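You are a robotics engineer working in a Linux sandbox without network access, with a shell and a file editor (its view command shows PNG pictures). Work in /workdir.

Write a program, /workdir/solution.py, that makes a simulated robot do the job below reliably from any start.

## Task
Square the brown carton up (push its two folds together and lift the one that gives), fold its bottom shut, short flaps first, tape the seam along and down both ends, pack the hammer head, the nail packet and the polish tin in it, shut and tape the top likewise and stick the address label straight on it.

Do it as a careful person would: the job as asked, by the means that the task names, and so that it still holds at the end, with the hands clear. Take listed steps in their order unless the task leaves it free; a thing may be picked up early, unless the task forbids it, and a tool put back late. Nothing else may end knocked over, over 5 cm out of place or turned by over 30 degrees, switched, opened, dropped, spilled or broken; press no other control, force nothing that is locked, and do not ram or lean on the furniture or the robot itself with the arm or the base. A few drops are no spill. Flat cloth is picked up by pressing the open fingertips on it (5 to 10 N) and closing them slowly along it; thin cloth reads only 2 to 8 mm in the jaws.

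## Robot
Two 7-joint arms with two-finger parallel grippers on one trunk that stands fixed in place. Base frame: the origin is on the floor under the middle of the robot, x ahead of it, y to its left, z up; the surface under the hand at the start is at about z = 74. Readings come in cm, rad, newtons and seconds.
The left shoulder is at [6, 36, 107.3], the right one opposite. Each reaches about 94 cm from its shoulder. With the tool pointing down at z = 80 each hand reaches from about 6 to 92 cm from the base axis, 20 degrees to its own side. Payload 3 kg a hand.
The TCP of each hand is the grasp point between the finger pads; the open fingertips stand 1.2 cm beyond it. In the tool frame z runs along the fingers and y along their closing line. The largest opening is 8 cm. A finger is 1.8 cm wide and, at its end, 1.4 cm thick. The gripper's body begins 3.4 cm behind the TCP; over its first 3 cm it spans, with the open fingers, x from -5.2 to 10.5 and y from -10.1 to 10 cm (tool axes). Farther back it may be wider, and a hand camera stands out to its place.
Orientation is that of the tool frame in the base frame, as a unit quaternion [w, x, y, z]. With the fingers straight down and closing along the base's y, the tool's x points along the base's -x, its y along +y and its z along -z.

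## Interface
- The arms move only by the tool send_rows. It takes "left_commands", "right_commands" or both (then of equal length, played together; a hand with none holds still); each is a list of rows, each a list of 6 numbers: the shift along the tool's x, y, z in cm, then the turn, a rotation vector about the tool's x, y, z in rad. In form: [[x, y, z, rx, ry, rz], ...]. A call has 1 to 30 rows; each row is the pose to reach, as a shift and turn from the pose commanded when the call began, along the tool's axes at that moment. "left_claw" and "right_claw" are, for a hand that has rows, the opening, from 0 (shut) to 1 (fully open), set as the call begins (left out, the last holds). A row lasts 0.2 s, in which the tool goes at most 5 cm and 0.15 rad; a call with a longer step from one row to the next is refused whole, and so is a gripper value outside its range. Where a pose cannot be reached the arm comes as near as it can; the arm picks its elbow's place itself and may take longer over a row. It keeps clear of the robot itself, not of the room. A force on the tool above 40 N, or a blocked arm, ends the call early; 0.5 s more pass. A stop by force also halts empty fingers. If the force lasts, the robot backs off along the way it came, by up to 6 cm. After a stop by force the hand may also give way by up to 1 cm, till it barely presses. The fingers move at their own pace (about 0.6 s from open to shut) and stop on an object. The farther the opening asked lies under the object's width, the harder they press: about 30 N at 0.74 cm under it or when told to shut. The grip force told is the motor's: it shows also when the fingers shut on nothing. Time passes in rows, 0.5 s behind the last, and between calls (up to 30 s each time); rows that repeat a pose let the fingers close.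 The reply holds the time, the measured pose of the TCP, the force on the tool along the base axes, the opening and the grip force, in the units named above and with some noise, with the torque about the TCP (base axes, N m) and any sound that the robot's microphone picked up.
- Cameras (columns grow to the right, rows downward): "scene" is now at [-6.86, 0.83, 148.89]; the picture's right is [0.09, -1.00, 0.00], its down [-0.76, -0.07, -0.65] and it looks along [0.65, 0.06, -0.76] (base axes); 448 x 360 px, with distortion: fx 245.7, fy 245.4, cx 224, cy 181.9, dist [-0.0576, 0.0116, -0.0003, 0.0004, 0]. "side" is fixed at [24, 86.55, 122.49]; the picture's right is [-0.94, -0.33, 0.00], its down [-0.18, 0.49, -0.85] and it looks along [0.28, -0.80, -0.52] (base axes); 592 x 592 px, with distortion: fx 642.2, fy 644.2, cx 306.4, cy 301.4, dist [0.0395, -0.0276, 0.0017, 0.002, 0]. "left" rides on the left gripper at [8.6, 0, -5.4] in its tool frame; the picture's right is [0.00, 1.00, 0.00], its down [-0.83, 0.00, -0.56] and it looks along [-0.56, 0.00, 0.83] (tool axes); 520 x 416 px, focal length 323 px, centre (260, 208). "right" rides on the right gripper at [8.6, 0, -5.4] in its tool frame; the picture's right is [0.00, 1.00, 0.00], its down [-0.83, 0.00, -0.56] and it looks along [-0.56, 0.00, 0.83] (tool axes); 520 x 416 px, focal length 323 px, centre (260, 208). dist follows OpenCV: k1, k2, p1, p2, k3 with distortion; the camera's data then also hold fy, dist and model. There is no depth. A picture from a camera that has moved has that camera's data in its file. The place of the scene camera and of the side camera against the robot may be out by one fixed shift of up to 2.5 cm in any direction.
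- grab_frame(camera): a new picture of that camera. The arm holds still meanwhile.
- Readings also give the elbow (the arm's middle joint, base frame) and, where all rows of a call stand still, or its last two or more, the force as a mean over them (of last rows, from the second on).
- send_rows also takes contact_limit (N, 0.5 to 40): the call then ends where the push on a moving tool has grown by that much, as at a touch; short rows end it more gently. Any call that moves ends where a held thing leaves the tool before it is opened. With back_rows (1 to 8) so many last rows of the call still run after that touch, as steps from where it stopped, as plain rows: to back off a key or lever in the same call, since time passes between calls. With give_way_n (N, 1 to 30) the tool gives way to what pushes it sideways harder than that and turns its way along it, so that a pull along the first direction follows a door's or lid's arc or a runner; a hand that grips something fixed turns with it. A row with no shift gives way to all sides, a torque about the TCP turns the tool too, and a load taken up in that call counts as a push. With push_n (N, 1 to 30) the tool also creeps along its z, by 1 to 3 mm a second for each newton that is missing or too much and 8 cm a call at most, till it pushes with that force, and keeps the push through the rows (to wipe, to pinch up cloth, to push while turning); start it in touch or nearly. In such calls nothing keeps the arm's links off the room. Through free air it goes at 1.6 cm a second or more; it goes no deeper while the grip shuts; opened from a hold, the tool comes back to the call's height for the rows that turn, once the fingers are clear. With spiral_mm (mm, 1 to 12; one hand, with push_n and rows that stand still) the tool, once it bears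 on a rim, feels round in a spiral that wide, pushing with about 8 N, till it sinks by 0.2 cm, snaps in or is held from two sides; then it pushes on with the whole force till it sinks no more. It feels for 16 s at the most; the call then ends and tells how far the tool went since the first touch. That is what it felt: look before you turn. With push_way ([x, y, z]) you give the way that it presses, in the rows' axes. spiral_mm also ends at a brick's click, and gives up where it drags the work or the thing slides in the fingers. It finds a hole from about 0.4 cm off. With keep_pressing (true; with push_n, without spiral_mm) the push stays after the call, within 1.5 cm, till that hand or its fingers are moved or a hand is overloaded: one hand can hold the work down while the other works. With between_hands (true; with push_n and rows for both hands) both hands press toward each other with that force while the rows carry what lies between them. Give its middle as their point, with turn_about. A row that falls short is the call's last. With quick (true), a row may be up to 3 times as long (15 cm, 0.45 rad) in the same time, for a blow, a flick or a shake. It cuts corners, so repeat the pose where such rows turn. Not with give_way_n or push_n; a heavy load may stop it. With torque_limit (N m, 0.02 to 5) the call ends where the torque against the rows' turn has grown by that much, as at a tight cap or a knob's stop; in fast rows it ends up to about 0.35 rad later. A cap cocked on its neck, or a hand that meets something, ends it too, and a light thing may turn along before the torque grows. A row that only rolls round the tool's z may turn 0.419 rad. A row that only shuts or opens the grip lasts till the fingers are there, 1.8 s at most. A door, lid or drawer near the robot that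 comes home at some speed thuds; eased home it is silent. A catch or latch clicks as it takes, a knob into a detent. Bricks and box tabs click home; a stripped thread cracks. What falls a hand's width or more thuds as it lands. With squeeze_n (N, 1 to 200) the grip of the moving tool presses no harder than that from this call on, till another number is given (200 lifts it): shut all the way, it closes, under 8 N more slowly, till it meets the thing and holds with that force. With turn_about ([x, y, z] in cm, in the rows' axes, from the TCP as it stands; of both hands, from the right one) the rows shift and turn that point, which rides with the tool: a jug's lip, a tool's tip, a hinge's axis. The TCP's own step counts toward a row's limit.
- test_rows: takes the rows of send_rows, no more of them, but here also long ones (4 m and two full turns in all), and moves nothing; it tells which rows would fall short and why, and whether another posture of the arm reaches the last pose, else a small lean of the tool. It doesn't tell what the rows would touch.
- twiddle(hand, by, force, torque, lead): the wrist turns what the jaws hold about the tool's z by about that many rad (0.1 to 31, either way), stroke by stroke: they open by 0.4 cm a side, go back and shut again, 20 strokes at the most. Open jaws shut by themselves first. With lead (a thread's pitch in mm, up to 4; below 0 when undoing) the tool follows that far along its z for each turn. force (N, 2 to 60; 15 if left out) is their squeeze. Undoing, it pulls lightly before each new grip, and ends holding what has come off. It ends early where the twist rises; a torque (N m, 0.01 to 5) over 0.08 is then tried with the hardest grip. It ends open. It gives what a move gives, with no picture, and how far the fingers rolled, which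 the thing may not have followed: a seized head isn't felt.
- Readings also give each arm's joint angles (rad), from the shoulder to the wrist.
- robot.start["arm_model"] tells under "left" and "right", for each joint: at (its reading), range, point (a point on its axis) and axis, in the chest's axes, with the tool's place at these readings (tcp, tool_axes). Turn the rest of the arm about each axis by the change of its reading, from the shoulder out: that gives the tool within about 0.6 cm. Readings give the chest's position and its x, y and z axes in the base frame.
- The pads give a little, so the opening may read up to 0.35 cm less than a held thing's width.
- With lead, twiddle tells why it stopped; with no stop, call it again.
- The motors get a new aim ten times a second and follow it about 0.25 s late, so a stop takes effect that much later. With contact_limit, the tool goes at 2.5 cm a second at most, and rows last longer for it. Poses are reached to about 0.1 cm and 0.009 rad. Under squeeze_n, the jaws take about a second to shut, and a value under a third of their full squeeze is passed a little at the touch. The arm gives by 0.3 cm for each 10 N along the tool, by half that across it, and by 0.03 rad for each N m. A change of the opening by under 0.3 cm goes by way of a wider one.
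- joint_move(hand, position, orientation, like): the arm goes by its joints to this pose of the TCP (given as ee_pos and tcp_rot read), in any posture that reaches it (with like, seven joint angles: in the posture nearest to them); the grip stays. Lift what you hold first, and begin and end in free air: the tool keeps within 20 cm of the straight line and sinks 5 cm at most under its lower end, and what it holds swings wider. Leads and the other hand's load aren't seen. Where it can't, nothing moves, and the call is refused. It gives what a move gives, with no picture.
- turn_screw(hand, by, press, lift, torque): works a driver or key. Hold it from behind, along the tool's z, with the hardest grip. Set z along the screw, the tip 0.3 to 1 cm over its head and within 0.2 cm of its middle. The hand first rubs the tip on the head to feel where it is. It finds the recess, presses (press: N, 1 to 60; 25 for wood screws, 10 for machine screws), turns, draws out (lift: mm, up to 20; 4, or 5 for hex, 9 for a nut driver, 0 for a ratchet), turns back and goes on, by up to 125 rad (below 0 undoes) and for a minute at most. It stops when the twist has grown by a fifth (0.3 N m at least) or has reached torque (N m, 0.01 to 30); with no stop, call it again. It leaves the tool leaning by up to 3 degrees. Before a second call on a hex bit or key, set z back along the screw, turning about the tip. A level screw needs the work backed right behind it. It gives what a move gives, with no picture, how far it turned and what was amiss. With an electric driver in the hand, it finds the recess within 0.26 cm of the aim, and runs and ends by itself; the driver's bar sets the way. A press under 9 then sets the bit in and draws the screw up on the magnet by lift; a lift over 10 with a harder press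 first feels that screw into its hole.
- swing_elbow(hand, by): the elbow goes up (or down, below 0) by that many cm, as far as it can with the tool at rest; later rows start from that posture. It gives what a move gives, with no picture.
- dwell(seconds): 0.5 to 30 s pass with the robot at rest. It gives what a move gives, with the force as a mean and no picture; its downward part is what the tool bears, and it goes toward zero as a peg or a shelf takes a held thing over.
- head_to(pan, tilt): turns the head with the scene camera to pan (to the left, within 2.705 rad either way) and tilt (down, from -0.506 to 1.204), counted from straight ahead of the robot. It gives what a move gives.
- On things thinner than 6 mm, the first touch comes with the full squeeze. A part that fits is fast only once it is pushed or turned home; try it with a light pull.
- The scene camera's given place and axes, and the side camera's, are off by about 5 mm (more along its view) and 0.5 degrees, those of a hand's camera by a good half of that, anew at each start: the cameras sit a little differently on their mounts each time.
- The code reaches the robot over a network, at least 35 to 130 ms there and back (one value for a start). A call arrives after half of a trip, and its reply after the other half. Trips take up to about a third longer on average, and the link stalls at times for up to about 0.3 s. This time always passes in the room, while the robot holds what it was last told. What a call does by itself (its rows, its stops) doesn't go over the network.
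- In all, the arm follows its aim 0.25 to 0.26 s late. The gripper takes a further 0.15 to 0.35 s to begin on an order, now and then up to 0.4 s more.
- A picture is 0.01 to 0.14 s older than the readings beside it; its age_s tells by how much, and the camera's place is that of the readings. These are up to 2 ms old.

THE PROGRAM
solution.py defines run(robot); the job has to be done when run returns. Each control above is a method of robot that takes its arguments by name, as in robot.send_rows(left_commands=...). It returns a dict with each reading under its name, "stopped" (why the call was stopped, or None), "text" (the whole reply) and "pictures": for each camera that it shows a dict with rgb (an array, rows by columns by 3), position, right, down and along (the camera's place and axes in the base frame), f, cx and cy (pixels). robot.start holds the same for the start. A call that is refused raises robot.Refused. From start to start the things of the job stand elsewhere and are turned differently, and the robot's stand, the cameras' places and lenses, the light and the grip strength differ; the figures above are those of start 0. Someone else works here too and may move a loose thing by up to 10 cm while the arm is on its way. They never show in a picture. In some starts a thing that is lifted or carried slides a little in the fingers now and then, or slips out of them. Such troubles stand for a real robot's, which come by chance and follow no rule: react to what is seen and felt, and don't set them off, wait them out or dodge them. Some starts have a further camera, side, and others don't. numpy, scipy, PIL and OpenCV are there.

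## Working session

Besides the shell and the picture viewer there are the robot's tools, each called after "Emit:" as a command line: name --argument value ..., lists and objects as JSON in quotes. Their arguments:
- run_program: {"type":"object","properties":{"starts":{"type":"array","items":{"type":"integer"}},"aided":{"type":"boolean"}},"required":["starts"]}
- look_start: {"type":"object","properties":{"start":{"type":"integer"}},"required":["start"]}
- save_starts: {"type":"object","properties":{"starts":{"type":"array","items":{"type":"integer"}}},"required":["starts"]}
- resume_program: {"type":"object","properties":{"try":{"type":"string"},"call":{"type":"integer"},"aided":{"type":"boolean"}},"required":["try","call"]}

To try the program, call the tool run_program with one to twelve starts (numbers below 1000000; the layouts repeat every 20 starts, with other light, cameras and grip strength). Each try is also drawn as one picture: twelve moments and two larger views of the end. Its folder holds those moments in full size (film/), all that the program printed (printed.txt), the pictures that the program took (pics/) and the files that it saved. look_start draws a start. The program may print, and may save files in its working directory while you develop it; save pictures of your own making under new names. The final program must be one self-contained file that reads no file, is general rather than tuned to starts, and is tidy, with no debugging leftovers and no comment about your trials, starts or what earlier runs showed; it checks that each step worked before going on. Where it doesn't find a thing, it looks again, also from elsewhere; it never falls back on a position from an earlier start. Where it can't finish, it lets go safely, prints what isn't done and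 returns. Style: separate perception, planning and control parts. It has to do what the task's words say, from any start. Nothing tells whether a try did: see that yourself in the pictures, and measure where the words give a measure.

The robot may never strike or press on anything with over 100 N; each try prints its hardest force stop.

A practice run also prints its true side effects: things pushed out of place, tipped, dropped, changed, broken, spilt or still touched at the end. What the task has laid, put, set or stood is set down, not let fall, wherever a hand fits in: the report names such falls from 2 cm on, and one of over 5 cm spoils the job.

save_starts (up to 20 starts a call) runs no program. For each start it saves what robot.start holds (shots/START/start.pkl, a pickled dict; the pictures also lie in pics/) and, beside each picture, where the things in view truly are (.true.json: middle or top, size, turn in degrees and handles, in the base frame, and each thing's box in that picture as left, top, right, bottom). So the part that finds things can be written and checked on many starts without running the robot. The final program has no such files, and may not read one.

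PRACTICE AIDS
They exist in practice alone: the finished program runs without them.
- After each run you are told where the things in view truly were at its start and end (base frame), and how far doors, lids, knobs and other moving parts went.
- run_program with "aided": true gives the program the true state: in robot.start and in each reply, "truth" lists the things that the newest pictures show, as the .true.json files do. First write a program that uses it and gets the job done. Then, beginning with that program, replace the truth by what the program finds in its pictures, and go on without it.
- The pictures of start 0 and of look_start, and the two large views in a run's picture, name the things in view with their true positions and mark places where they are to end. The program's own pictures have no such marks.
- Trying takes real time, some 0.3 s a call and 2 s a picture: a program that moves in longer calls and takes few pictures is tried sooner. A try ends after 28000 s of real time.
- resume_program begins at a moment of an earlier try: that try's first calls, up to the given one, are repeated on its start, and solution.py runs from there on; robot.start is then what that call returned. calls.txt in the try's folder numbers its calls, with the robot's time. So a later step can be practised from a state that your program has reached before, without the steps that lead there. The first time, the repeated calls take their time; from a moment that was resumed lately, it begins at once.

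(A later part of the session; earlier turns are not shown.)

```bash
cd /workdir && cat src/a_geometry.py src/b_models.py
```

```text
"""Square up, tape, fill, shut and label a carton with two arms.

Lengths are in cm, forces in N, and angles in degrees unless a name says otherwise. A pose is a pair
(position of the TCP, matrix whose columns are the tool's axes). The parts of this file are geometry,
models, perception, planning, control and the job itself.
"""
import itertools
from dataclasses import dataclass, replace

import cv2
import numpy as np
from scipy import optimize
from scipy.spatial import ConvexHull
from scipy.spatial.transform import Rotation

# ======================================================================================================
# Geometry
# ======================================================================================================

EX, EY, EZ = np.eye(3)
SIDE = {'left': 1, 'right': -1}
TIP_REACH = 1.2         # the fingertips stand this far beyond the TCP
TIP_HALF = 0.9          # half a finger's width
FINGER = 1.4            # a finger's thickness
FULL_OPENING = 8.0


def vec(*values):
    return np.array(values, float)


def unit(v):
    return np.asarray(v, float) / np.linalg.norm(v, axis=-1, keepdims=True)


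def sin(degrees):
    return np.sin(np.radians(degrees))


def cos(degrees):
    return np.cos(np.radians(degrees))


def bearing(v):
    return np.degrees(np.arctan2(v[1], v[0]))


def wrap(degrees, period=360.0):
    """The equivalent angle nearest to zero."""
    return (degrees + period / 2) % period - period / 2


def rot(axis, degrees):
    return Rotation.from_rotvec(np.radians(degrees) * np.asarray(axis, float)).as_matrix()


def rotation_between(first, second):
    """Rotation vector (rad), in the first orientation's axes, that leads to the second."""
    return Rotation.from_matrix(first.T @ second).as_rotvec()


def tool_axes(z, x):
    z = unit(z)
    x = unit(x - z * (x @ z))
    return np.column_stack([x, np.cross(z, x), z])


def upright(yaw=0.0):
    """Fingers straight down; at yaw 0 they close along y and the camera is on the robot's side."""
    return rot(EZ, yaw) @ tool_axes(-EZ, -EX)


def lean(toward, degrees, camera_ahead):
    """Fingers tilted from the vertical toward a level direction, closing across that direction."""
    x = toward * cos(degrees) + EZ * sin(degrees)
    return tool_axes(toward * sin(degrees) - EZ * cos(degrees), x if camera_ahead else -x)


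def tilt_and_yaw(axes):
    """The tilt (rotation vector, degrees) and the yaw for which axes = rot(tilt, 1) @ upright(yaw)."""
    across = np.cross(-EZ, axes[:, 2])
    size = np.linalg.norm(across)
    tilt = across / (size + 1e-12) * np.degrees(np.arctan2(size, -axes[2, 2]))
    return tilt, bearing(-rot(tilt, -1.0) @ axes[:, 0])


def tip_at(point, axes, edge=0.0, reach=TIP_REACH):
    """Pose that puts the fingertips' middle, or their edge at tool x = edge, at a point."""
    return np.asarray(point, float) - axes @ vec(edge, 0, reach), axes


def shifted(pose, by):
    return pose[0] + np.asarray(by, float), pose[1]


def between(first, second, share):
    turn = Rotation.from_rotvec(share * rotation_between(first[1], second[1])).as_matrix()
    return first[0] + (second[0] - first[0]) * share, first[1] @ turn


def steps_needed(first, second, step, swing):
    """The number of steps from one pose to another, if none is longer than a step (cm) or a swing (rad)."""
    distance, turn = np.linalg.norm(second[0] - first[0]), np.linalg.norm(rotation_between(first[1], second[1]))
    return int(np.ceil(max(distance / step, turn / swing) - 1e-6))


def filled_in(way, step, swing):
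    return way[:1] + [between(*pair, share) for pair in zip(way, way[1:])
                      for share in np.linspace(0, 1, 1 + steps_needed(*pair, step, swing))[1:]]


def together(*moments):
    """Each hand's list of poses, from moments that give a pose by hand."""
    return {hand: [moment[hand] for moment in moments] for hand in moments[0]}


@dataclass(frozen=True, eq=False)
class Frame:
    """A place and a turn about the vertical."""
    origin: np.ndarray
    yaw: float = 0.0

    @property
    def axes(self):
        c, s = cos(self.yaw), sin(self.yaw)
        return np.array([[c, -s, 0], [s, c, 0], [0, 0, 1]])

    def to_base(self, points):
        return self.origin + np.asarray(points, float) @ self.axes.T

    def to_local(self, points):
        return (np.asarray(points, float) - self.origin) @ self.axes

    def pose(self, local):
        return self.to_base(local[0]), self.axes @ local[1]

    def local_pose(self, pose):
        return self.to_local(pose[0]), self.axes.T @ pose[1]

    def place(self, parts):
        return [self.to_base(part) for part in parts]

    def moved(self, by=(0, 0, 0), turn=0.0):
        return Frame(self.to_base(by), self.yaw + turn)

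    def toward(self, other, share):
        return Frame(self.origin + (other.origin - self.origin) * share, self.yaw + (other.yaw - self.yaw) * share)

    def nearest_turn(self, other, period):
        """This frame, turned by whole periods to come nearest to another."""
        return Frame(self.origin, other.yaw + wrap(self.yaw - other.yaw, period))

    def gap(self, other):
        return np.linalg.norm((other.origin - self.origin)[:2])


BASE = Frame(np.zeros(3))


# ======================================================================================================
# Models: a part is the corners of a convex solid, in a frame that stands on the table under its thing
# ======================================================================================================

TABLE_HEIGHT = 74.0
SHOULDER = {hand: vec(6, 36 * side, 107.3) for hand, side in SIDE.items()}
CAMERA_AT, CAMERA_TILT = vec(8.6, 0, -5.4), 34.2


def box(xs, ys, zs):
    return np.array(list(itertools.product(xs, ys, zs)), float)


def prism(outline, zs):
    return np.array([(x, y, z) for x, y in outline for z in zs], float)


def cylinder(x, y, radius, zs):
    return prism([(x + radius * cos(a), y + radius * sin(a)) for a in range(0, 360, 15)], zs)


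def hand_boxes(opening):
    """Fingers, body, motor, camera and wrist, in the tool frame."""
    inner = opening / 2
    fingers = [box((-TIP_HALF, TIP_HALF), (side * inner, side * (inner + thickness)), zs)
               for side in (1, -1) for thickness, zs in ((FINGER, (-1, TIP_REACH)), (2.9, (-3.4, -1)))]
    return fingers + [box((-2.7, 2.7), (-10.2, 10.2), (-10, -3.4)), box((-5.2, -2.7), (-1.7, 1.7), (-7.8, -4.2)),
                      box((7.5, 11.2), (-2.2, 2.2), (-8, -4.7)), box((-4.2, 4.2), (-4.2, 4.2), (-20, -10.5))]


class Arm:
    """Foretells the joints of an arm, which follow the tool with the least turning, for many cases at once."""

    EASY = vec(0.0, -0.3, 0.0, 2.3, 0.0, 1.05, -0.7)
    LEVER = 30.0            # cm that a radian of the tool's turn counts for
    WRIST_RADIUS = 6.0

    def __init__(self, model, chest):
        self.rest, self.range = vec(*model['at']), np.array(model['range'])
        self.points, self.axes = np.array(model['point']) + chest, unit(model['axis'])
        self.tool = vec(*model['tcp']) + chest, np.array(model['tool_axes']).T

    def rehearse(self, frames, way):
        """For a way given in each of some frames: the least room (rad) that the joints keep, and the wrist's places."""
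        origins, turns = np.array([frame.origin for frame in frames]), np.array([frame.axes for frame in frames])
        heading = bearing((origins + turns @ way[0][0] - self.points[0]).T)
        yaw = tilt_and_yaw(way[0][1])[1] + np.array([frame.yaw for frame in frames])
        joints = np.tile(self.EASY, (len(frames), 1))
        joints[:, [0, 6]] = np.radians([heading, heading - yaw]).T * self.axes[0, 2]
        joints[:, 6] = self.EASY[6] + wrap(joints[:, 6] - self.EASY[6], 2 * np.pi)
        room, wrists = np.full(len(frames), np.inf), []
        for position, axes in filled_in(way, 4.0, 0.15):
            joints, wrist, arrived = self._follow(joints, origins + turns @ position, turns @ axes, 8 if wrists else 30)
            free = np.minimum(joints - self.range[:, 0], self.range[:, 1] - joints).min(axis=1)
            room = np.minimum(room, np.where(arrived, free, -1.0))
            wrists.append(wrist)
        return room, np.array(wrists)

    def _follow(self, joints, positions, axes, steps):
        """The joints and the wrist after some steps toward poses, and whether the tool is there."""
        joints, wrist, away = joints.copy(), np.zeros((len(joints), 3)), np.ones(len(joints), bool)
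        while steps and away.any():
            position, turn, jacobian, wrist[away] = self._chain(joints[away])
            twist = Rotation.from_matrix(axes[away] @ turn.transpose(0, 2, 1)).as_rotvec()
            error = np.hstack([positions[away] - position, self.LEVER * twist])
            pull = np.linalg.solve(jacobian @ jacobian.transpose(0, 2, 1) + 2 * np.eye(6), error[:, :, None])
            change = (jacobian.transpose(0, 2, 1) @ pull)[:, :, 0]
            joints[away] += change * 0.2 / np.maximum(np.abs(change).max(axis=1, keepdims=True), 0.2)
            away[away] = np.linalg.norm(error, axis=1) > 0.25
            steps -= 1
        return joints, wrist, ~away

    def _chain(self, joints):
        """The TCP, the tool's axes, the Jacobian and the wrist."""
        turn, shift, points, axes = np.tile(np.eye(3), (len(joints), 1, 1)), 0, [], []
        for point, axis, angles in zip(self.points, self.axes, (joints - self.rest).T):
            points.append(turn @ point + shift)
            axes.append(turn @ axis)
            turn = turn @ Rotation.from_rotvec(angles[:, None] * axis).as_matrix()
            shift = points[-1] - turn @ point
        position, axes = turn @ self.tool[0] + shift, np.stack(axes, axis=2)
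        levers = np.cross(axes, position[:, :, None] - np.stack(points, axis=2), axis=1)
        return position, turn @ self.tool[1], np.concatenate([levers, self.LEVER * axes], axis=1), points[5]


@dataclass(frozen=True, eq=False)
class Thing:
    name: str
    colour: str
    parts: tuple            # the parts that show this colour
    period: float           # the turn after which it looks the same
    others: tuple = ()

    @property
    def bulk(self):
        return self.parts + self.others

    @property
    def size(self):
        return np.ptp(np.vstack(self.parts), axis=0)


HAMMER = Thing('hammer head', 'grey', (prism([(-4.75, -1.5), (1.4, -1.5), (4.75, -0.35), (4.75, 0.35), (1.4, 1.5), (-4.75, 1.5)], (0, 3)),), 360)
PACKET = Thing('nail packet', 'blue', (box((-4, 4), (-2.25, 2.25), (0, 2.8)),), 180)
TIN = Thing('polish tin', 'red', (cylinder(0, 0, 2.7, (0, 3.2)),), 1)
GUN = Thing('tape gun', 'red', (box((-15.3, -2.6), (-2.7, -0.6), (1.3, 4.5)), cylinder(3.8, 0.95, 5.35, (0.5, 5.5))), 360,
            (box((-3.5, 8.5), (-3.5, 2.5), (0, 0.5)), box((8.5, 15.4), (-6.3, -1.0), (0, 5.8))))
FEEDER = Thing('label feeder', 'grey', (box((-5.3, 5.7), (-5.9, 5.9), (0, 7.4)),), 90, (box((-8.4, -5), (-4, 4), (6.8, 7.5)),))
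LABEL = Thing('address label', 'white', (box((-4.55, 4.55), (-2.9, 2.9), (0, 0.01)),), 180)
LEAFLET = Thing('leaflet', 'white', (np.array([(x, y, z) for x, z in ((0, 0.5), (16, 28.5), (20, 0)) for y in (-20.6, 20.6)]),), 360)
ITEMS = (HAMMER, PACKET, TIN)

FEEDER_TOP, LABEL_ON_FEEDER = 7.5, -3.75
GUN_GRIP, GUN_HANDLE = vec(-3.8, -1.7, 2.9), 2.2
ROLLER, ROLLER_RADIUS = vec(14.15, -5.05, 2.9), 1.2

# The carton. Flat or lying, its frame has x along the folds, the bottom toward -x and the short upper panel toward +y.
# Standing, x runs along the seam. A flap's angle is 0 in line with its wall and 90 when shut.
LENGTH, WIDTH, FLAP, CARD = 20.0, 14.0, 7.0, 0.35
END, FLANK = LENGTH / 2 + CARD, WIDTH / 2 + CARD
TUBE_HALF, FLAT_HALF = 11.6, (LENGTH + WIDTH) / 2
FLAT = Thing('brown carton', 'card', (box((-TUBE_HALF, TUBE_HALF), (-3, FLAT_HALF), (0, 0.35)),
                                      box((-TUBE_HALF, TUBE_HALF), (-FLAT_HALF, 3), (0.9, 1.25)),
                                      box((-11.2, 11.2), (-FLAT_HALF, FLAT_HALF), (0.2, 0.9))), 180)


@dataclass(frozen=True)
class Stance:
    """Heights on the standing carton."""
    middle: float
    short_hinge: float
    long_hinge: float
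    top: float


BOTTOM_UP, UPRIGHT = (Stance(middle, middle + 4.22, middle + 4.62, middle + 4.75) for middle in (TUBE_HALF, 4.75))


def flap_axes(outward, angle):
    """Direction from a flap's hinge to its edge, and the normal of its outer face."""
    return EZ * cos(angle) - outward * sin(angle), outward * cos(angle) + EZ * sin(angle)


@dataclass(frozen=True, eq=False)
class Carton:
    """The opened carton: lying (no stance; bends = angle of its walls) or standing (bends = left, right, short flaps)."""
    frame: Frame
    bends: tuple
    stance: Stance = None

    @property
    def bulk(self):
        if self.stance is None:
            run, rise = WIDTH * cos(self.bends[0]) / 2, WIDTH * sin(self.bends[0]) + 0.7
            return self.frame.place([np.vstack([box((-11.4, 11.4), (shift - 10.25, shift + 10.25), (z,)) for shift, z in ((run, 0), (-run, rise))])])
        left, right, short = self.bends
        parts = [box((-END, END), (-FLANK, FLANK), (0, self.stance.long_hinge))]
        flaps = [(side * EY, angle, WIDTH, LENGTH, self.stance.long_hinge) for side, angle in ((1, left), (-1, right))]
        flaps += [(side * EX, short, LENGTH, WIDTH - CARD, self.stance.short_hinge) for side in (1, -1)]
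        for outward, angle, apart, span, height in flaps:
            along, normal = flap_axes(outward, angle)
            corners = box((0, FLAP), (0, CARD), (-span / 2, span / 2)) @ np.array([along, normal, np.cross(EZ, outward)])
            parts.append(corners + outward * apart / 2 + EZ * height)
        return self.frame.place(parts)
```

```bash
cd /workdir && cat src/c_perception.py
```

```text
# ======================================================================================================
# Perception
# ======================================================================================================

@dataclass(frozen=True)
class View:
    """A hand camera's picture with the camera's place; the columns of axes are its right, down and along."""
    hand: str
    rgb: np.ndarray
    position: np.ndarray
    axes: np.ndarray
    focal: float
    centre: np.ndarray
    tint: np.ndarray = None     # log of red/green, green/blue and brightness, each against the table's
    valid: np.ndarray = None    # pixels that the fingers do not hide

    @staticmethod
    def of(hand, picture):
        axes = np.column_stack([picture[name] for name in ('right', 'down', 'along')])
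        return View(hand, picture['rgb'], vec(*picture['position']), Rotation.from_matrix(axes).as_matrix(),
                    picture['f'], vec(picture['cx'], picture['cy']) - 0.5)

    def remounted(self, mount):
        """The view with its camera shifted (cm) and turned (degrees) in its own axes."""
        return replace(self, position=self.position + self.axes @ mount[:3], axes=self.axes @ rot(mount[3:], 1.0))

    def project(self, points):
        local = (points - self.position) @ self.axes
        return self.centre + self.focal * local[..., :2] / np.maximum(local[..., 2:], 1.0)

    def rays(self, pixels):
        return unit(np.column_stack([(pixels - self.centre) / self.focal, np.ones(len(pixels))]) @ self.axes.T)

    def sample(self, image, points):
        """Values of an image where points (rows by columns by 3) are seen; zero outside the picture."""
        pixels = self.project(points).astype(np.float32)
        return cv2.remap(image.astype(np.float32), pixels[..., 0], pixels[..., 1], cv2.INTER_LINEAR)


def finger_free(shape):
    """Mask of the pixels that the open fingers leave free."""
    rows, columns = np.indices(shape[:2]) / vec(*shape[:2])[:, None, None]
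    return ((rows < 0.66) | (np.abs(columns - 0.5) < 0.19)).astype(np.float32)


def calibrate_mounts(views, table):
    """Shift and turn of each hand's camera on its mount, such that features seen twice line up."""
    sift = cv2.SIFT_create(nfeatures=1500, contrastThreshold=0.012)
    features = [sift.detectAndCompute(cv2.cvtColor(view.rgb, cv2.COLOR_RGB2GRAY), finger_free(view.rgb.shape).astype(np.uint8))
                for view in views]
    pairs = []
    for (i, (points_i, marks_i)), (j, (points_j, marks_j)) in itertools.combinations(enumerate(features), 2):
        if min(len(points_i), len(points_j)) < 2:
            continue
        matches = [m for m, second in cv2.BFMatcher().knnMatch(marks_i, marks_j, k=2) if m.distance < 0.8 * second.distance]
        if matches:
            pairs.append((i, j, np.array([points_i[m.queryIdx].pt for m in matches]) - 0.25,
                          np.array([points_j[m.trainIdx].pt for m in matches]) - 0.25))

    def misses(mounts):
        """For each match, by how much its two rays miss each other and at what height."""
        moved = [view.remounted(mounts[:6] if view.hand == 'left' else mounts[6:]) for view in views]
        gaps, heights = [], []
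        for i, j, pixels_i, pixels_j in pairs:
            first, second, offset = moved[i].rays(pixels_i), moved[j].rays(pixels_j), moved[j].position - moved[i].position
            normal = np.cross(first, second)
            size = np.linalg.norm(normal, axis=1) + 1e-9
            gaps.append(normal @ offset / size)
            heights.append(moved[i].position[2] + first[:, 2] * np.sum(np.cross(offset, second) * normal, axis=1) / size ** 2)
        return np.concatenate(gaps), np.concatenate(heights) - table

    mounts = np.zeros(12)
    if pairs:
        gaps, heights = misses(mounts)
        good = (np.abs(gaps) < 1.5) & (heights > -2.5) & (heights < 30)
        for scale in (0.3, 0.1, 0.05):
            mounts = optimize.least_squares(lambda m: np.r_[misses(m)[0][good], 0.15 * m], mounts, loss='cauchy', f_scale=scale).x
    return {'left': mounts[:6], 'right': mounts[6:]}


def log_colours(rgb):
    red, green, blue = np.log(cv2.GaussianBlur(rgb.astype(np.float32), (0, 0), 1.0) + 6).transpose(2, 0, 1)
    return np.dstack([red - green, green - blue, (red + green + blue) / 3])


def table_colour(views, table):
    """Log colour of the bare table: of the brown that one camera's views show there, the part that is less yellow than card."""
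    ahead = np.dstack([*np.meshgrid(np.arange(45.0, 65), np.arange(-50.0, 60)), np.full((110, 20), table)])
    colours = np.vstack([view.sample(log_colours(view.rgb), ahead)[view.sample(finger_free(view.rgb.shape), ahead) > 0.99]
                         for view in views])
    brown = colours[np.abs(colours[:, 0] - np.median(colours[:, 0])) < 0.07]
    return np.median(brown[np.abs(brown[:, 1] - np.percentile(brown[:, 1], 20)) < 0.04], axis=0)


class Cameras:
    """Knows how the hand cameras sit on their mounts and how the table looks to each."""

    def __init__(self, views, table):
        self.mounts = calibrate_mounts(views, table)
        self.table_colour = {hand: table_colour([view for view in views if view.hand == hand], table) for hand in SIDE}

    def develop(self, view):
        return replace(view.remounted(self.mounts[view.hand]), valid=finger_free(view.rgb.shape),
                       tint=log_colours(view.rgb) - self.table_colour[view.hand])


def ramp(values, against, certain):
    """Evidence that goes from -1 at one value to 1 at the other."""
    return np.clip(2 * (values - against) / (certain - against) - 1, -1, 1)


def evidence(view, colour):
    """How much each pixel speaks for a colour, from -1 to 1."""
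    redness, yellowness, lightness = view.tint.transpose(2, 0, 1)
    warmth = redness + yellowness
    grey = ramp(warmth, -0.06, -0.25)
    if colour == 'blue':
        values = np.minimum(grey, cv2.dilate(ramp(warmth, -0.56, -0.72), np.ones((61, 61))))
    elif colour == 'white':
        values = cv2.morphologyEx(np.minimum(grey, ramp(lightness, 0.0, 0.5)), cv2.MORPH_CLOSE, np.ones((9, 9)))
    else:
        values = {'grey': grey, 'wood': -grey, 'red': ramp(redness, 0.1, 0.3), 'card': ramp(yellowness, 0.015, 0.08),
                  'tape': ramp(yellowness, 0.3, 0.5)}[colour]
    return cv2.GaussianBlur(values.astype(np.float32), (0, 0), 1.2)


def fill_parts(shape, outlines):
    """Mask of the convex hulls of some sets of pixels."""
    mask = np.zeros(shape, np.uint8)
    for pixels in outlines:
        cv2.fillConvexPoly(mask, cv2.convexHull(np.rint(16 * np.clip(pixels, -2000, 2500)).astype(np.int32)), 1, shift=4)
    return mask


def silhouette(view, parts):
    return fill_parts(view.rgb.shape[:2], [view.project(part) for part in parts])


CELL = 0.5
PLAN = np.dstack(np.meshgrid(np.arange(10, 115, CELL), np.arange(-70, 85, CELL)))


def within(frame, reach):
    """The plan's cells near a frame."""
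    return np.linalg.norm(PLAN - frame.origin[:2], axis=2) < reach


def on_table(table):
    """The plan's cells inside the table's outline."""
    return fill_parts(PLAN.shape[:2], [(table[:, 0] - PLAN[0, 0]) / CELL]) > 0


class Search:
    """Looks for a shape of one colour in some views, disregarding what other, known parts cover."""

    def __init__(self, views, colour, known=()):
        self.views = views
        self.weights = [view.valid * (1 - cv2.dilate(silhouette(view, known), np.ones((5, 5)))) for view in views]
        self.maps = [evidence(view, colour) * weight for view, weight in zip(views, self.weights)]

    def at(self, points):
        """The evidence at points (rows by columns by 3); zero where no view shows them."""
        total = sum(view.sample(values, points) for view, values in zip(self.views, self.maps))
        return total / (0.3 + sum(view.sample(weight, points) for view, weight in zip(self.views, self.weights)))

    def plan(self, height):
        return self.at(np.dstack([PLAN, np.full(PLAN.shape[:2], height)])).astype(np.float32)

    def spot(self, parts, height, yaws, allowed):
        """The (x, y, yaw) among the allowed cells at which the parts' footprint stands out best at a height."""
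        plan = self.plan(height)
        reach = int(np.linalg.norm(np.vstack(parts)[:, :2], axis=1).max() / CELL) + 5
        best, found = -np.inf, None
        for yaw in yaws:
            inside = fill_parts((2 * reach + 1,) * 2, [(part @ rot(EZ, yaw).T)[:, :2] / CELL + reach for part in parts]).astype(np.float32)
            around = cv2.dilate(inside, np.ones((9, 9))) - inside
            response = np.where(allowed, cv2.filter2D(plan, -1, inside / inside.sum() - around / around.sum()), -9)
            if response.max() > best:
                best, found = response.max(), vec(*PLAN[np.unravel_index(response.argmax(), response.shape)], yaw)
        return found

    def score(self, parts):
        return sum(np.vdot(silhouette(view, parts), values) for view, values in zip(self.views, self.maps))

    def fit(self, model, guess, steps):
        """The parameters, from a guess on, at which a model's silhouette covers the most evidence."""
        for share in (1.0, 0.4, 0.15):
            simplex = guess + np.vstack([np.zeros(len(guess)), share * np.diag(steps)])
            guess = optimize.minimize(lambda p: -self.score(model(p)), guess, method='Nelder-Mead',
                                      options={'initial_simplex': simplex, 'xatol': 0.02, 'fatol': np.inf, 'maxfev': 50 * len(guess)}).x
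        return guess

    def contrast(self, parts):
        """Mean evidence inside the silhouette less that around it: near 2 for a perfect match."""
        sums = np.zeros((2, 2))
        for view, values, weight in zip(self.views, self.maps, self.weights):
            inside = silhouette(view, parts)
            for k, mask in enumerate((inside, cv2.dilate(inside, np.ones((21, 21))) - inside)):
                sums[k] += np.vdot(mask, values), np.vdot(mask, weight)
        inside, around = sums[:, 0] / (sums[:, 1] + 100)
        return inside - around


GOOD_CONTRAST = 0.95


def level_frame(parameters, level):
    return Frame(vec(*parameters[:2], level), wrap(parameters[2]))


def find_thing(thing, views, level, known, allowed):
    """The frame of a thing that stands on a level among the allowed cells, or None."""
    search = Search(views, thing.colour, known)
    if thing is LEAFLET:
        guess = search.spot(thing.parts, level, range(-30, 31, 10), allowed)
    else:
        guess = search.spot(thing.parts, level + thing.size[2], np.arange(0, thing.period, 8), allowed)

    def model(parameters):
        return level_frame(parameters, level).place(thing.parts)

    found = search.fit(model, guess, (1, 1, 5))
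    return level_frame(found, level) if search.contrast(model(found)) > GOOD_CONTRAST else None


def find_table(views, level):
    """Outline (x, y) of the part of the table that the views show."""
    wood = cv2.morphologyEx((Search(views, 'wood').plan(level) > 0.4).astype(np.uint8), cv2.MORPH_OPEN, np.ones((7, 7)))
    _, patches, stats, _ = cv2.connectedComponentsWithStats(wood)
    return cv2.convexHull(PLAN[patches == 1 + stats[1:, cv2.CC_STAT_AREA].argmax()].astype(np.float32))


def find_feeder(views, level, known, allowed):
    """The feeder's frame, with x along its label and away from the label's free end, or None."""
    body = find_thing(FEEDER, views, level, known, allowed)
    label = body and find_thing(LABEL, views, level + FEEDER_TOP, (), within(body, 6))
    if not label:
        return None
    yaw = label.yaw if label.to_local(body.origin)[0] > 0 else wrap(label.yaw + 180)
    return Frame(label.origin, yaw).moved((-LABEL_ON_FEEDER, 0, -FEEDER_TOP))


def find_flat(views, level, known, allowed, last=None):
    """The flat carton's frame, or None. Its last frame, or else the slots between its upper flaps, tell its ends apart."""
    frame = find_thing(FLAT, views, level, known, allowed)
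    if frame is None:
        return None

    def slot_darkness(candidate):
        strips = candidate.to_base(box(np.r_[-10.5:-5.4:0.5, 5.5:10.6:0.5], np.arange(1.5, 4.6, 0.15), (1.0,)).reshape(22, -1, 3))
        seen = [view.sample(view.tint[..., 2], strips).mean(axis=0) for view in views if view.sample(view.valid, strips).min() > 0.99]
        return np.mean([np.median(profile) - profile.min() for profile in seen]) if seen else 0.0

    frame = frame.nearest_turn(last, 180) if last else max((frame, Frame(frame.origin, wrap(frame.yaw + 180))), key=slot_darkness)
    search = Search(views, FLAT.colour, known)
    return level_frame(search.fit(lambda p: level_frame(p, level).place(FLAT.parts), vec(*frame.origin[:2], frame.yaw), (0.4, 0.4, 2)), level)


def find_carton(views, guess, known):
    """The opened carton, near a guess and of its stance, or None."""
    search = Search(views, 'card', known)

    def carton(parameters):
        bends = tuple(parameters[3:]) or guess.bends
        return replace(guess, frame=level_frame(parameters, guess.frame.origin[2]), bends=bends)

    place = search.fit(lambda p: carton(p).bulk, vec(*guess.frame.origin[:2], guess.frame.yaw), (3, 3, 8))
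    found = carton(search.fit(lambda p: carton(p).bulk, np.r_[place, guess.bends], (0.7, 0.7, 3) + (15,) * len(guess.bends)))
    return found if search.contrast(found.bulk) > GOOD_CONTRAST else None


def measure_tape(views, carton):
    """The share of the seam that tape covers, and how far it runs down the far and the near end."""
    frame, top = carton.frame, carton.stance.top
    across = (-1.2, -0.6, 0.6, 1.2)
    seam = Search(views, 'tape').at(frame.to_base(box(np.arange(-9.5, 9.6, 0.5), across, (top,)).reshape(-1, 4, 3)))
    legs = []
    for side in (1, -1):
        facing = [view for view in views if side * frame.to_local(view.position)[0] > END + 3]
        wall = frame.to_base(box((side * END,), across, top - np.arange(0.5, 4.6, 0.25)).reshape(4, -1, 3))
        legs.append(0.25 * (1 + np.sum(Search(facing, 'tape').at(wall).mean(axis=0) > 0)) if facing else 0.0)
    return np.mean(seam.mean(axis=1) > 0), legs
```

```bash
cd /workdir && cat src/d_planning.py
```

```text
# ======================================================================================================
# Planning: poses in the carton's frame, unless a function says otherwise
# ======================================================================================================

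LYING_PLACE, STANDING_PLACE = vec(0, -3, 0), vec(4, -3, 0)      # from where the carton lay flat
HEADROOM, CARRY_HEIGHT = 9.0, 15.0
SURVEY = ((48, 22, 46, 0, 10), (44, 30, 42, 55, 36), (66, 28, 45, 105, 25))     # x, y from the middle, z, heading, tilt
SECOND_SURVEY = ((44, 46, 44, 10, 14), (62, 42, 46, 20, 22), (40, 21, 50, 25, 22))
PACKING = {HAMMER: (3.5, 3.0, 0), PACKET: (3.3, -2.0, 0), TIN: (-4.0, -0.5, 180)}   # x, y and yaw of the hand


def viewpoint(eye, heading, tilt):
    """Pose that puts the hand's camera at eye, looking toward a heading at a tilt from the vertical."""
    axes = rot(EZ, heading) @ rot(EY, CAMERA_TILT - tilt) @ upright()
    return np.asarray(eye, float) - axes @ CAMERA_AT, axes


def survey_poses(x, aside, z, heading, tilt):
    return {hand: viewpoint((x, 6 + side * aside, z), -side * heading, tilt) for hand, side in SIDE.items()}


def lookout_frame(site):
    return Frame(np.maximum(site.origin, (47, -np.inf, 0)))


def lookout_poses():
    """Two views from opposite corners that show all four walls."""
    return {hand: viewpoint(eye, bearing(-eye), 42) for hand, eye in (('left', vec(-9, 24, 37)), ('right', vec(13, -24, 37)))}


def end_viewpoint(stance, end):
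    """The right hand's view of the far (1) or the near (-1) end."""
    eye = vec(21 * end, -17, stance.top + 19)
    return viewpoint(eye, bearing(END * end * EX - eye), 22 if end > 0 else 36)


def easiest_yaw(hand, pose):
    """The yaw at which the wrist is in the middle of its range, for a pose's place and tilt (base frame)."""
    return bearing(pose[0] - SHOULDER[hand]) - SIDE[hand] * np.interp(np.linalg.norm(tilt_and_yaw(pose[1])[0]), (20, 55), (43, -10))


def wrist_turn(hand, pose):
    return wrap(tilt_and_yaw(pose[1])[1] - easiest_yaw(hand, pose))


def travel_way(hand, start, goal, height):
    """Poses (base frame) up to a height, across with the wrist turning within its range, and down to the goal."""
    ends = [vec(*pose[0][:2], max(pose[0][2], height)) for pose in (start, goal)]
    tilts = [tilt_and_yaw(pose[1])[0] for pose in (start, goal)]
    yaws = [easiest_yaw(hand, pose) + wrist_turn(hand, pose) for pose in (start, goal)]

    def blend(pair, share):
        return pair[0] + (pair[1] - pair[0]) * share

    return [(blend(ends, t), rot(blend(tilts, t), 1.0) @ upright(blend(yaws, t))) for t in (0, 1 / 3, 2 / 3, 1)] + [goal]


# ---- squaring up

OPENING = np.array([
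    # wall angle, tilt of the lower wall, its shift, left lean, right lean, how far the fold lies up the right fingers, squeeze
    (7, 0, 0, 4, -4, 0.5, 0.72), (14, 0, 0, 4, -2, 0.6, 0.6), (24, 0, 0, 4, 0, 0.7, 0.28), (30, 0, -7, 4, 0, 0.75, 0.2),
    (50, 0, -10, 25, 0, 0.75, 0.15), (65, 0, -10, 45, 0, 0.9, 0.1), (80, 0, -10, 48, 0, 2, 0.1),
    (100, 18, -10, 60, 0, 2, 0.1), (134, 38.4, -10, 73, 13, 2, 0.1)])
EASING = np.array([OPENING[-1], (101, 16, -10, 65, 5, 2, 0), (85, 10, -10, 60, 0, 2, 0)])


def fold_grip(gap, lift=0.0):
    """Fingertips at the flat carton's two folds, a gap from each."""
    return {'left': tip_at((0, FLAT_HALF + gap, 0.2 + lift), lean(-EY, 4, True), TIP_HALF),
            'right': tip_at((0, -FLAT_HALF - gap, 0.35 + lift), lean(EY, -4, False), -TIP_HALF)}


def opening_poses(angle, tilt, shift, left_lean, right_lean, lag, squeeze):
    rise = angle - tilt
    along, normal = vec(0, -cos(rise), sin(rise)), vec(0, sin(rise), cos(rise))
    lower_fold = vec(0, FLAT_HALF - LENGTH + shift, 0.38)
    left_fold, right_fold = lower_fold + LENGTH * vec(0, cos(tilt), sin(tilt)), lower_fold + WIDTH * along
    raised = 2 * TIP_HALF * sin(min(left_lean, 48)) - 0.3
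    on_wall = max((raised - CARD * cos(rise)) / sin(rise), 0) * along + CARD * normal
    return {'left': tip_at(left_fold + vec(0, on_wall[1] - squeeze, raised), lean(-EY, left_lean, True), TIP_HALF),
            'right': tip_at(right_fold + vec(0, squeeze - CARD * sin(rise), 0), lean(EY, right_lean, False), -TIP_HALF, TIP_REACH - lag)}


def opening_way(keys):
    moments = []
    for first, second in zip(keys, keys[1:]):
        count = int(max(np.abs(second - first)[[0, 2, 3]] / (2, 1, 4))) + 1
        moments += [opening_poses(*key) for key in np.linspace(first, second, count + 1)[1:]]
    return together(*moments)


# ---- turning the carton over between the hands

def standing_grip(share, gap):
    """Fingertips on the short walls, from the carton's middle, at a share of the quarter turn that stands it up."""
    turn = rot(EY, 90 * share)
    return {hand: tip_at(turn @ vec(-1.8, side * (END + gap), 2.2), turn @ rot(EY, -43) @ lean(-side * EY, 58, True), TIP_HALF)
            for hand, side in SIDE.items()}


def overturning_grip(share, gap):
    """Fingertips on the long walls, from the carton's middle, at a share of the half turn; they roll on the walls to stay off the table."""
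    turn, tilt = rot(EY, 180 * share), np.interp(share, (0, 0.2, 0.8, 1), (36, 72, 108, 128))
    edge = TIP_HALF * np.sign(tilt - 90)
    return {hand: tip_at(turn @ vec(0, side * (FLANK + gap), -1.3 - edge), turn @ lean(-side * EY, tilt, False), edge)
            for hand, side in SIDE.items()}


def held_at(frame, grip):
    return {hand: frame.pose(pose) for hand, pose in grip.items()}


def flap_pinch(height):
    """The left hand astride the long flap on its side."""
    return vec(0, WIDTH / 2 + CARD / 2, BOTTOM_UP.long_hinge + height), upright()


# ---- folding flaps; reach is the contact's distance from the hinge

def on_flap(hinge, outward, angle, reach, axes, corners, face=1):
    """Pose in which the foremost of some fingertip corners (tool frame) touches a flap's outer (1) or inner (-1) face."""
    along, normal = flap_axes(outward, angle)
    corners = np.asarray(corners, float) @ axes.T
    depth = (CARD if face > 0 else 0) - face * (face * corners @ normal).min()
    return hinge + along * (reach - corners.mean(axis=0) @ along) + normal * depth, axes


TIP_EDGES = ((TIP_HALF, 0, TIP_REACH), (-TIP_HALF, 0, TIP_REACH))


def short_flap_poses(stance, angle, reach):
    """Each open hand folds a short flap with its inner finger: the bottom's with the seam across, the top's with it ahead."""
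    poses = {}
    for hand, side in SIDE.items():
        outward, camera, tilt = (side * EX, side * EY, 5) if stance is UPRIGHT else (-side * EX, -EY, 15)
        axes = tool_axes(-outward * sin(tilt) - EZ * cos(tilt), camera)
        inner_tip = [(0, -np.sign(axes[:, 1] @ outward) * y, TIP_REACH) for y in (FULL_OPENING / 2, FULL_OPENING / 2 + FINGER)]
        poses[hand] = on_flap(outward * LENGTH / 2 + EZ * stance.short_hinge, outward, angle, reach, axes, inner_tip)
    return poses


def long_hinge(stance, side, x=0.0):
    return vec(x, side * WIDTH / 2, stance.long_hinge)


def long_flap_poses(stance, angle, reach):
    """Both hands fold the long flaps near the far end, which leaves room for the left hand to straddle the seam."""
    return {hand: on_flap(long_hinge(stance, side, x), side * EY, angle, reach, lean(-side * EY, tilt, False), TIP_EDGES)
            for hand, side, x, tilt in (('left', 1, 2, 30), ('right', -1, 7.5, 45))}


def splaying_poses(angle, reach):
    tilt = np.interp(angle, (-120, -30), (10, 25))
    return {hand: on_flap(long_hinge(UPRIGHT, side), side * EY, angle, reach, lean(-side * EY, tilt, False), TIP_EDGES, -1)
            for hand, side in SIDE.items()}


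def raising_poses(angle, reach):
    """The fingers wedge themselves under the spread flaps' edges and lean over as these rise."""
    tilt, upper_side = np.interp(angle, (-85, -40), (32, 55)), [(TIP_HALF, 0, TIP_REACH), (TIP_HALF, 0, TIP_REACH - 2)]
    return {hand: on_flap(long_hinge(UPRIGHT, side), side * EY, angle, reach, lean(-side * EY, tilt, True), upper_side)
            for hand, side in SIDE.items()}


STRADDLE_OPENING = 6.4


def straddling_pose(stance, angle, reach):
    """The left hand folds its flap with the outer finger, so that the other finger comes down across the seam."""
    return on_flap(long_hinge(stance, 1, -7), EY, angle, reach, lean(EX, 6, False), [(TIP_HALF, STRADDLE_OPENING / 2, TIP_REACH)])


def steadying_way(stance):
    """The left hand goes from astride the seam to a place on the lid beside the tape's way."""
    beside = tip_at((0, 5.6, stance.top), lean(-EY, 58, True), -TIP_HALF)
    astride = straddling_pose(stance, 90, 3.8)
    return [shifted(astride, by) for by in ((0, 0, 2), (0, 6, 2))] + [shifted(beside, by) for by in ((-6, 2, 2.5), (0, 0, 1.5), (0, 0, 0.4))]


# ---- taping

GUN_GRASP = (GUN_GRIP, upright())
ROLLER_IN_HAND = upright().T @ (ROLLER - GUN_GRIP)
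FAR_TILT, TOP_TILT, NEAR_TILT = 3.0, -5.0, -68.0


def roller_pose(x, z, tilt, y=0.0):
    """Pose for the gun's roller at (x, y, z); at tilt 0 the gun hangs straight down, and above 0 its handle leans toward +x."""
    axes = rot(EY, tilt) @ tool_axes(EY, EZ)
    return vec(x, y, z) - axes @ ROLLER_IN_HAND, axes


def leg_end(stance):
    """Height at which the tape begins and ends; the two seams' legs do not meet."""
    return stance.top - 4.4


def taping_keys(stance):
    """The outline of the roller's way as (x, z, tilt, y): in from the right, down the far end, over the top, down the near end, out."""
    x, top, low = END + ROLLER_RADIUS, stance.top, leg_end(stance)
    return [(x + 1, top + 4, FAR_TILT, -12), (x + 1, top + 2, FAR_TILT), (x + 0.8, low, FAR_TILT), (x, top + 1, TOP_TILT), (5, top + 1, TOP_TILT),
            (-END, top + 1, -35), (-x, top, NEAR_TILT), (-x, low, NEAR_TILT), (-x - 1, low, -35),
            (-x - 2.5, low, -35), (-x - 2.5, top + 3, -30), (4, top + 4, -20, -4)]


def cutting_pose(wall, z, tilt):
    """The gun tipped up on the near wall, with whichever of roller and blade is foremost on it."""
    return roller_pose(wall - max(ROLLER_RADIUS, 2.55 * cos(tilt) + 1.05 * sin(tilt)), z, tilt)


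# ---- labelling

LABEL_PLACE = vec(0, 3.7, UPRIGHT.top)
LABEL_PITCH, LABEL_ASIDE = 42.0, 1.2


def label_axes(pitch):
    """The left hand holding the label's end from behind and from the left, the label pointing along +x and down by a pitch."""
    return rot(EY, pitch) @ tool_axes(EX * cos(50) - EY * sin(50), -EY * cos(50) - EX * sin(50))


def label_scoop():
    """In the feeder's frame: the open fingers around the label's end, and the shut ones with that end bent up."""
    along, normal = rot(EY, LABEL_PITCH) @ EX, rot(EY, LABEL_PITCH) @ EZ
    held = vec(LABEL_ON_FEEDER - 1.5, LABEL_ASIDE, FEEDER_TOP) - 2.86 * along
    return (held - 1.2 * normal + 0.65 * along, label_axes(LABEL_PITCH)), (held, label_axes(LABEL_PITCH))


def label_laying_pose(behind, above):
    """The left hand, behind and above the place of the label's far end."""
    return LABEL_PLACE + vec(4.5 - behind, LABEL_ASIDE, above), label_axes(45)


def label_pinning_pose(height):
    return tip_at(LABEL_PLACE + vec(3.1, -1.2, height), lean(EY, 25, False), TIP_HALF)


# ---- keeping clear

AMPLE_ROOM = 2.5


def cloud(parts, spacing=1.4):
    """Points that fill boxes whose sides run along the axes."""
    return np.vstack([box(*[np.linspace(low, high, 2 + int((high - low) / spacing)) for low, high in zip(part.min(axis=0), part.max(axis=0))])
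                      for part in parts])


def hand_points(pose, opening):
    return pose[0] + cloud(hand_boxes(opening)) @ pose[1].T


def thinned(points):
    return np.unique(np.round(points / 0.7), axis=0) * 0.7


class Obstacles:
    """Tells how far points keep from some parts."""

    def __init__(self, parts):
        self.faces = [np.unique(ConvexHull(part).equations.round(4), axis=0) for part in parts]

    def distances(self, points):
        nearest = np.full(points.shape[:-1], np.inf)
        for faces in self.faces:
            nearest = np.minimum(nearest, (points @ faces[:, :3].T + faces[:, 3]).max(axis=-1))
        return nearest

    def clearance(self, points):
        return self.distances(points).min()


def ease(arm, frames, way, obstacles):
    """For each frame, how easy a way given in it is for an arm's joints and its wrist: 1 is ample, below 0 it is impossible."""
    room, wrists = arm.rehearse(frames, way)
    gap = np.minimum(obstacles.distances(wrists), wrists[..., 2] - TABLE_HEIGHT).min(axis=0) - Arm.WRIST_RADIUS
    return np.minimum(room / 0.25, gap / AMPLE_ROOM)


def inside_table(table, point):
    return cv2.pointPolygonTest(table, tuple(map(float, point[:2])), True)


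class Work:
    """A part of the job, in its own frame: the hands' ways, the space that they and their loads pass, and where the carton stands."""

    def __init__(self, moves, loads, footprint):
        self.ways = [(hand, [lookout_poses()[hand], (vec(0, 18 * SIDE[hand], 28), upright()), shifted(way[0], 10 * EZ), *way])
                     for move in moves for hand, way in move.items()]
        points = np.vstack([hand_points(pose, 5) for move in moves for way in move.values() for pose in filled_in(way, 3.0, 0.2)] + loads)
        self.space = thinned(points[(points[:, 2] < 9.5) | (points[:, 0] > 10 + 0.5 * points[:, 2])])
        self.low_space = self.space[self.space[:, 2] < 4.5]
        self.footprint = footprint

    def room(self, frame, obstacles, table):
        support = min(inside_table(table, corner) for corner in frame.to_base(self.footprint))
        return min(obstacles.clearance(frame.to_base(self.space)), support + 1)

    def best_frame(self, arms, obstacles, table, yaws, cost):
        """Where the work has most room both on the table and in the joints; cost(frame) tells good places apart."""
        frames = [Frame(vec(x, y, TABLE_HEIGHT), yaw) for x in range(36, 66, 3) for y in range(-6, 22, 3) for yaw in yaws]
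        for refined in (False, True):
            room = np.minimum([self.room(frame, obstacles, table) / AMPLE_ROOM for frame in frames], 1)
            frames, room = zip(*[pair for pair in zip(frames, room) if pair[1] > room.max() - 1])
            reach = np.minimum(np.min([ease(arms[hand], frames, way, obstacles) for hand, way in self.ways], axis=0), 1.5)
            best = frames[np.argmax(np.minimum(room, reach) + 0.2 * (room + reach) - [cost(frame) for frame in frames])]
            if not refined:
                frames = [Frame(best.origin + (x, y, 0), best.yaw + turn) for x, y, turn in box(range(-2, 3), range(-2, 3), (-2.5, 0, 2.5))]
        return best


def squaring_work():
    """From the flat carton to its short bottom flaps."""
    lying, standing = Frame(LYING_PLACE + FLANK * EZ), Frame(STANDING_PLACE + BOTTOM_UP.middle * EZ)
    moves = [together(fold_grip(1.1), *[opening_poses(*key) for key in OPENING]),
             together(held_at(lying, standing_grip(0, 2)), held_at(standing, standing_grip(1, 1.5))),
             together(*[held_at(Frame(STANDING_PLACE, -90), short_flap_poses(BOTTOM_UP, *key)) for key in ((-15, 5.5), (90, 3.3), (165, 3.2))])]
    tube = box((-TUBE_HALF, TUBE_HALF + STANDING_PLACE[0]), (-END - 3, END - 3), (0, 10))
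    return Work(moves, [cloud(FLAT.parts), cloud([tube, tube * (0.8, 1, 0.5) + (0, -5, 2)])], box((-7, 11.5), (-17, 17), (0,)))


def seam_work():
    """From the long bottom flaps to the label."""
    moves, loads = [], []
    gun = (cloud(GUN.bulk) - GUN_GRIP) @ upright()
    for stance in (BOTTOM_UP, UPRIGHT):
        folding = together(*[long_flap_poses(stance, *key) for key in ((-45, 6), (93, 4))])
        taping = [roller_pose(*key) for key in taping_keys(stance)]
        folding['left'] += [long_flap_poses(stance, -10, 8)['left'], straddling_pose(stance, -10, 8), *steadying_way(stance)]
        moves += [folding, {'right': taping}]
        loads += [position + gun @ axes.T for position, axes in taping]
    moves += [together(*[held_at(Frame(height * EZ), overturning_grip(*key)) for height, *key in (
                  (BOTTOM_UP.middle, 0, 1.5), (17.5, 0, 0), (17.5, 0.2, 0), (17, 0.5, 0), (16, 0.8, 0), (15, 1, 0), (UPRIGHT.middle, 1, 1))]),
              together(*[splaying_poses(*key) for key in ((10, 6), (-50, 4.2), (-110, 4.2), (-155, 4.2))]),
              together(*[raising_poses(*key) for key in ((-97, 7.8), (-97, 6.4), (-50, 6), (10, 5.5))]),
              together(*[short_flap_poses(UPRIGHT, *key) for key in ((-15, 5.5), (30, 4.5), (90, 3.3), (140, 3.2))]),
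              {'left': [label_laying_pose(5.9, 8), label_laying_pose(7.8, 3.5)]}]
    loads += [cloud([box((-END, END), (-FLANK - 3, FLANK + 3), (0, 3)), box((-END, END), (-FLANK - FLAP, FLANK + FLAP), (5, 9))])]
    return Work(moves, loads, box((-END, END), (-FLANK, FLANK), (0,)))


def plan_slide(start, goal, fixed, loose, table):
    """Frames that take the flat carton to a goal: straight, or by way of a place with room to turn it."""
    outline = cloud([box((-TUBE_HALF, TUBE_HALF), (y,), (1,)) for y in (-FLAT_HALF, FLAT_HALF)]
                    + [box((x,), (-FLAT_HALF, FLAT_HALF), (1,)) for x in (-TUBE_HALF, TUBE_HALF)])
    hindrances = ((10, Obstacles(fixed)), (1, Obstacles(loose)))

    def frames(stops):
        return [first.toward(second, share) for first, second in zip(stops, stops[1:])
                for share in np.linspace(0, 1, 2 + int(first.gap(second) + abs(second.yaw - first.yaw) / 3))[1:]]

    def cost(way):
        return sum(0.05 + max(0, 6 - inside_table(table, frame.origin)) ** 2
                   + sum(weight * max(0, 2 - obstacles.clearance(frame.to_base(outline))) ** 2 for weight, obstacles in hindrances) for frame in way)

    turning_places = [goal.origin + (x, y, 0) for x in range(-6, 9, 2) for y in range(-8, 9, 2)]
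    way = min([frames([start, goal])] + [frames([start, Frame(place, start.yaw), Frame(place, goal.yaw), goal]) for place in turning_places], key=cost)
    return way, np.vstack([frame.to_base(cloud(FLAT.parts, 2.0)) for frame in way])


def sliding_poses(turn, height):
    """Both hands on the flat carton, placed so that they keep side by side while it turns."""
    line = BASE.moved(turn=turn / 2)
    return {hand: line.pose(tip_at((0, side * 9, height), upright(-side * 90))) for hand, side in SIDE.items()}


def grasp_opening(item):
    return min(item.size[1] + 2.4, FULL_OPENING)


def plan_grasps(item, places, obstacles, arms):
    """For each place of an item, the hand and its pose (base frame) for lifting it there, or None where no hand gets at it."""
    turns, pose = range(0, 360, 30 if item is TIN else 180), (vec(0, 0, item.size[2] - 0.4), upright())
    frames, points = [place.moved(turn=turn) for place in places for turn in turns], hand_points(pose, grasp_opening(item))
    room = np.array([obstacles.clearance(frame.to_base(points)) for frame in frames])
    options = [[] for _ in places]
    for hand, arm in arms.items():
        reach = ease(arm, frames, [shifted(pose, 16 * EZ), pose], obstacles)
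        for k in np.flatnonzero((room > 0.5) & (reach > 0.35)):
            merit = min(room[k], 1.5) + 0.5 * min(reach[k], 2) + 0.01 * SIDE[hand] * frames[k].origin[1]
            options[k // len(turns)].append((merit, hand, frames[k].pose(pose)))
    return [max(found, key=lambda option: option[0])[1:] if found else None for found in options]


def dragging_holds(top, obstacles, arms):
    """Hands and poses (base frame) with the fingertips on a point, the upright and easy ones first."""
    frames, holds = [Frame(top, yaw) for yaw in range(0, 360, 30)], []
    for hand, degrees in itertools.product(SIDE, (0, 16, 30)):
        pose = tip_at((0, 0, 0), lean(EX, degrees, True), -TIP_HALF * (degrees > 0))
        reach = ease(arms[hand], frames, [shifted(pose, 14 * EZ), pose], obstacles)
        holds += [(degrees / 30 - min(easy, 2), hand, frame.pose(pose)) for frame, easy in zip(frames, reach) if easy > 0.35]
    return [hold[1:] for hold in sorted(holds, key=lambda hold: hold[0])]


def plan_drag(item, place, obstacles, table, arms, good):
    """The hand, its pose (base frame) and the shortest shift that drags an item to a place that good(places) accepts, or None."""
    def room(points, shift):
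        return min(obstacles.clearance(points + step) for step in np.linspace(0, 1, 2 + int(np.linalg.norm(shift) / 2))[:, None] * shift)

    body, top = place.to_base(cloud(item.parts)), place.to_base((0, 0, item.size[2]))
    needed, holds = min(obstacles.clearance(body), 1.0) - 0.05, dragging_holds(top, obstacles, arms)
    shifts = [distance * vec(cos(heading), sin(heading), 0) for distance in range(3, 27, 2) for heading in range(0, 360, 15)]
    shifts = [shift for shift in shifts if inside_table(table, top + shift) > 5 and room(body, shift) > needed]
    for shift in itertools.compress(shifts, shifts and good([Frame(place.origin + shift, place.yaw) for shift in shifts])):
        for hand, pose in holds:
            if room(hand_points(pose, 0), shift) > 0.7 and ease(arms[hand], [BASE], [pose, shifted(pose, shift)], obstacles)[0] > 0.35:
                return hand, pose, shift
    return None
```

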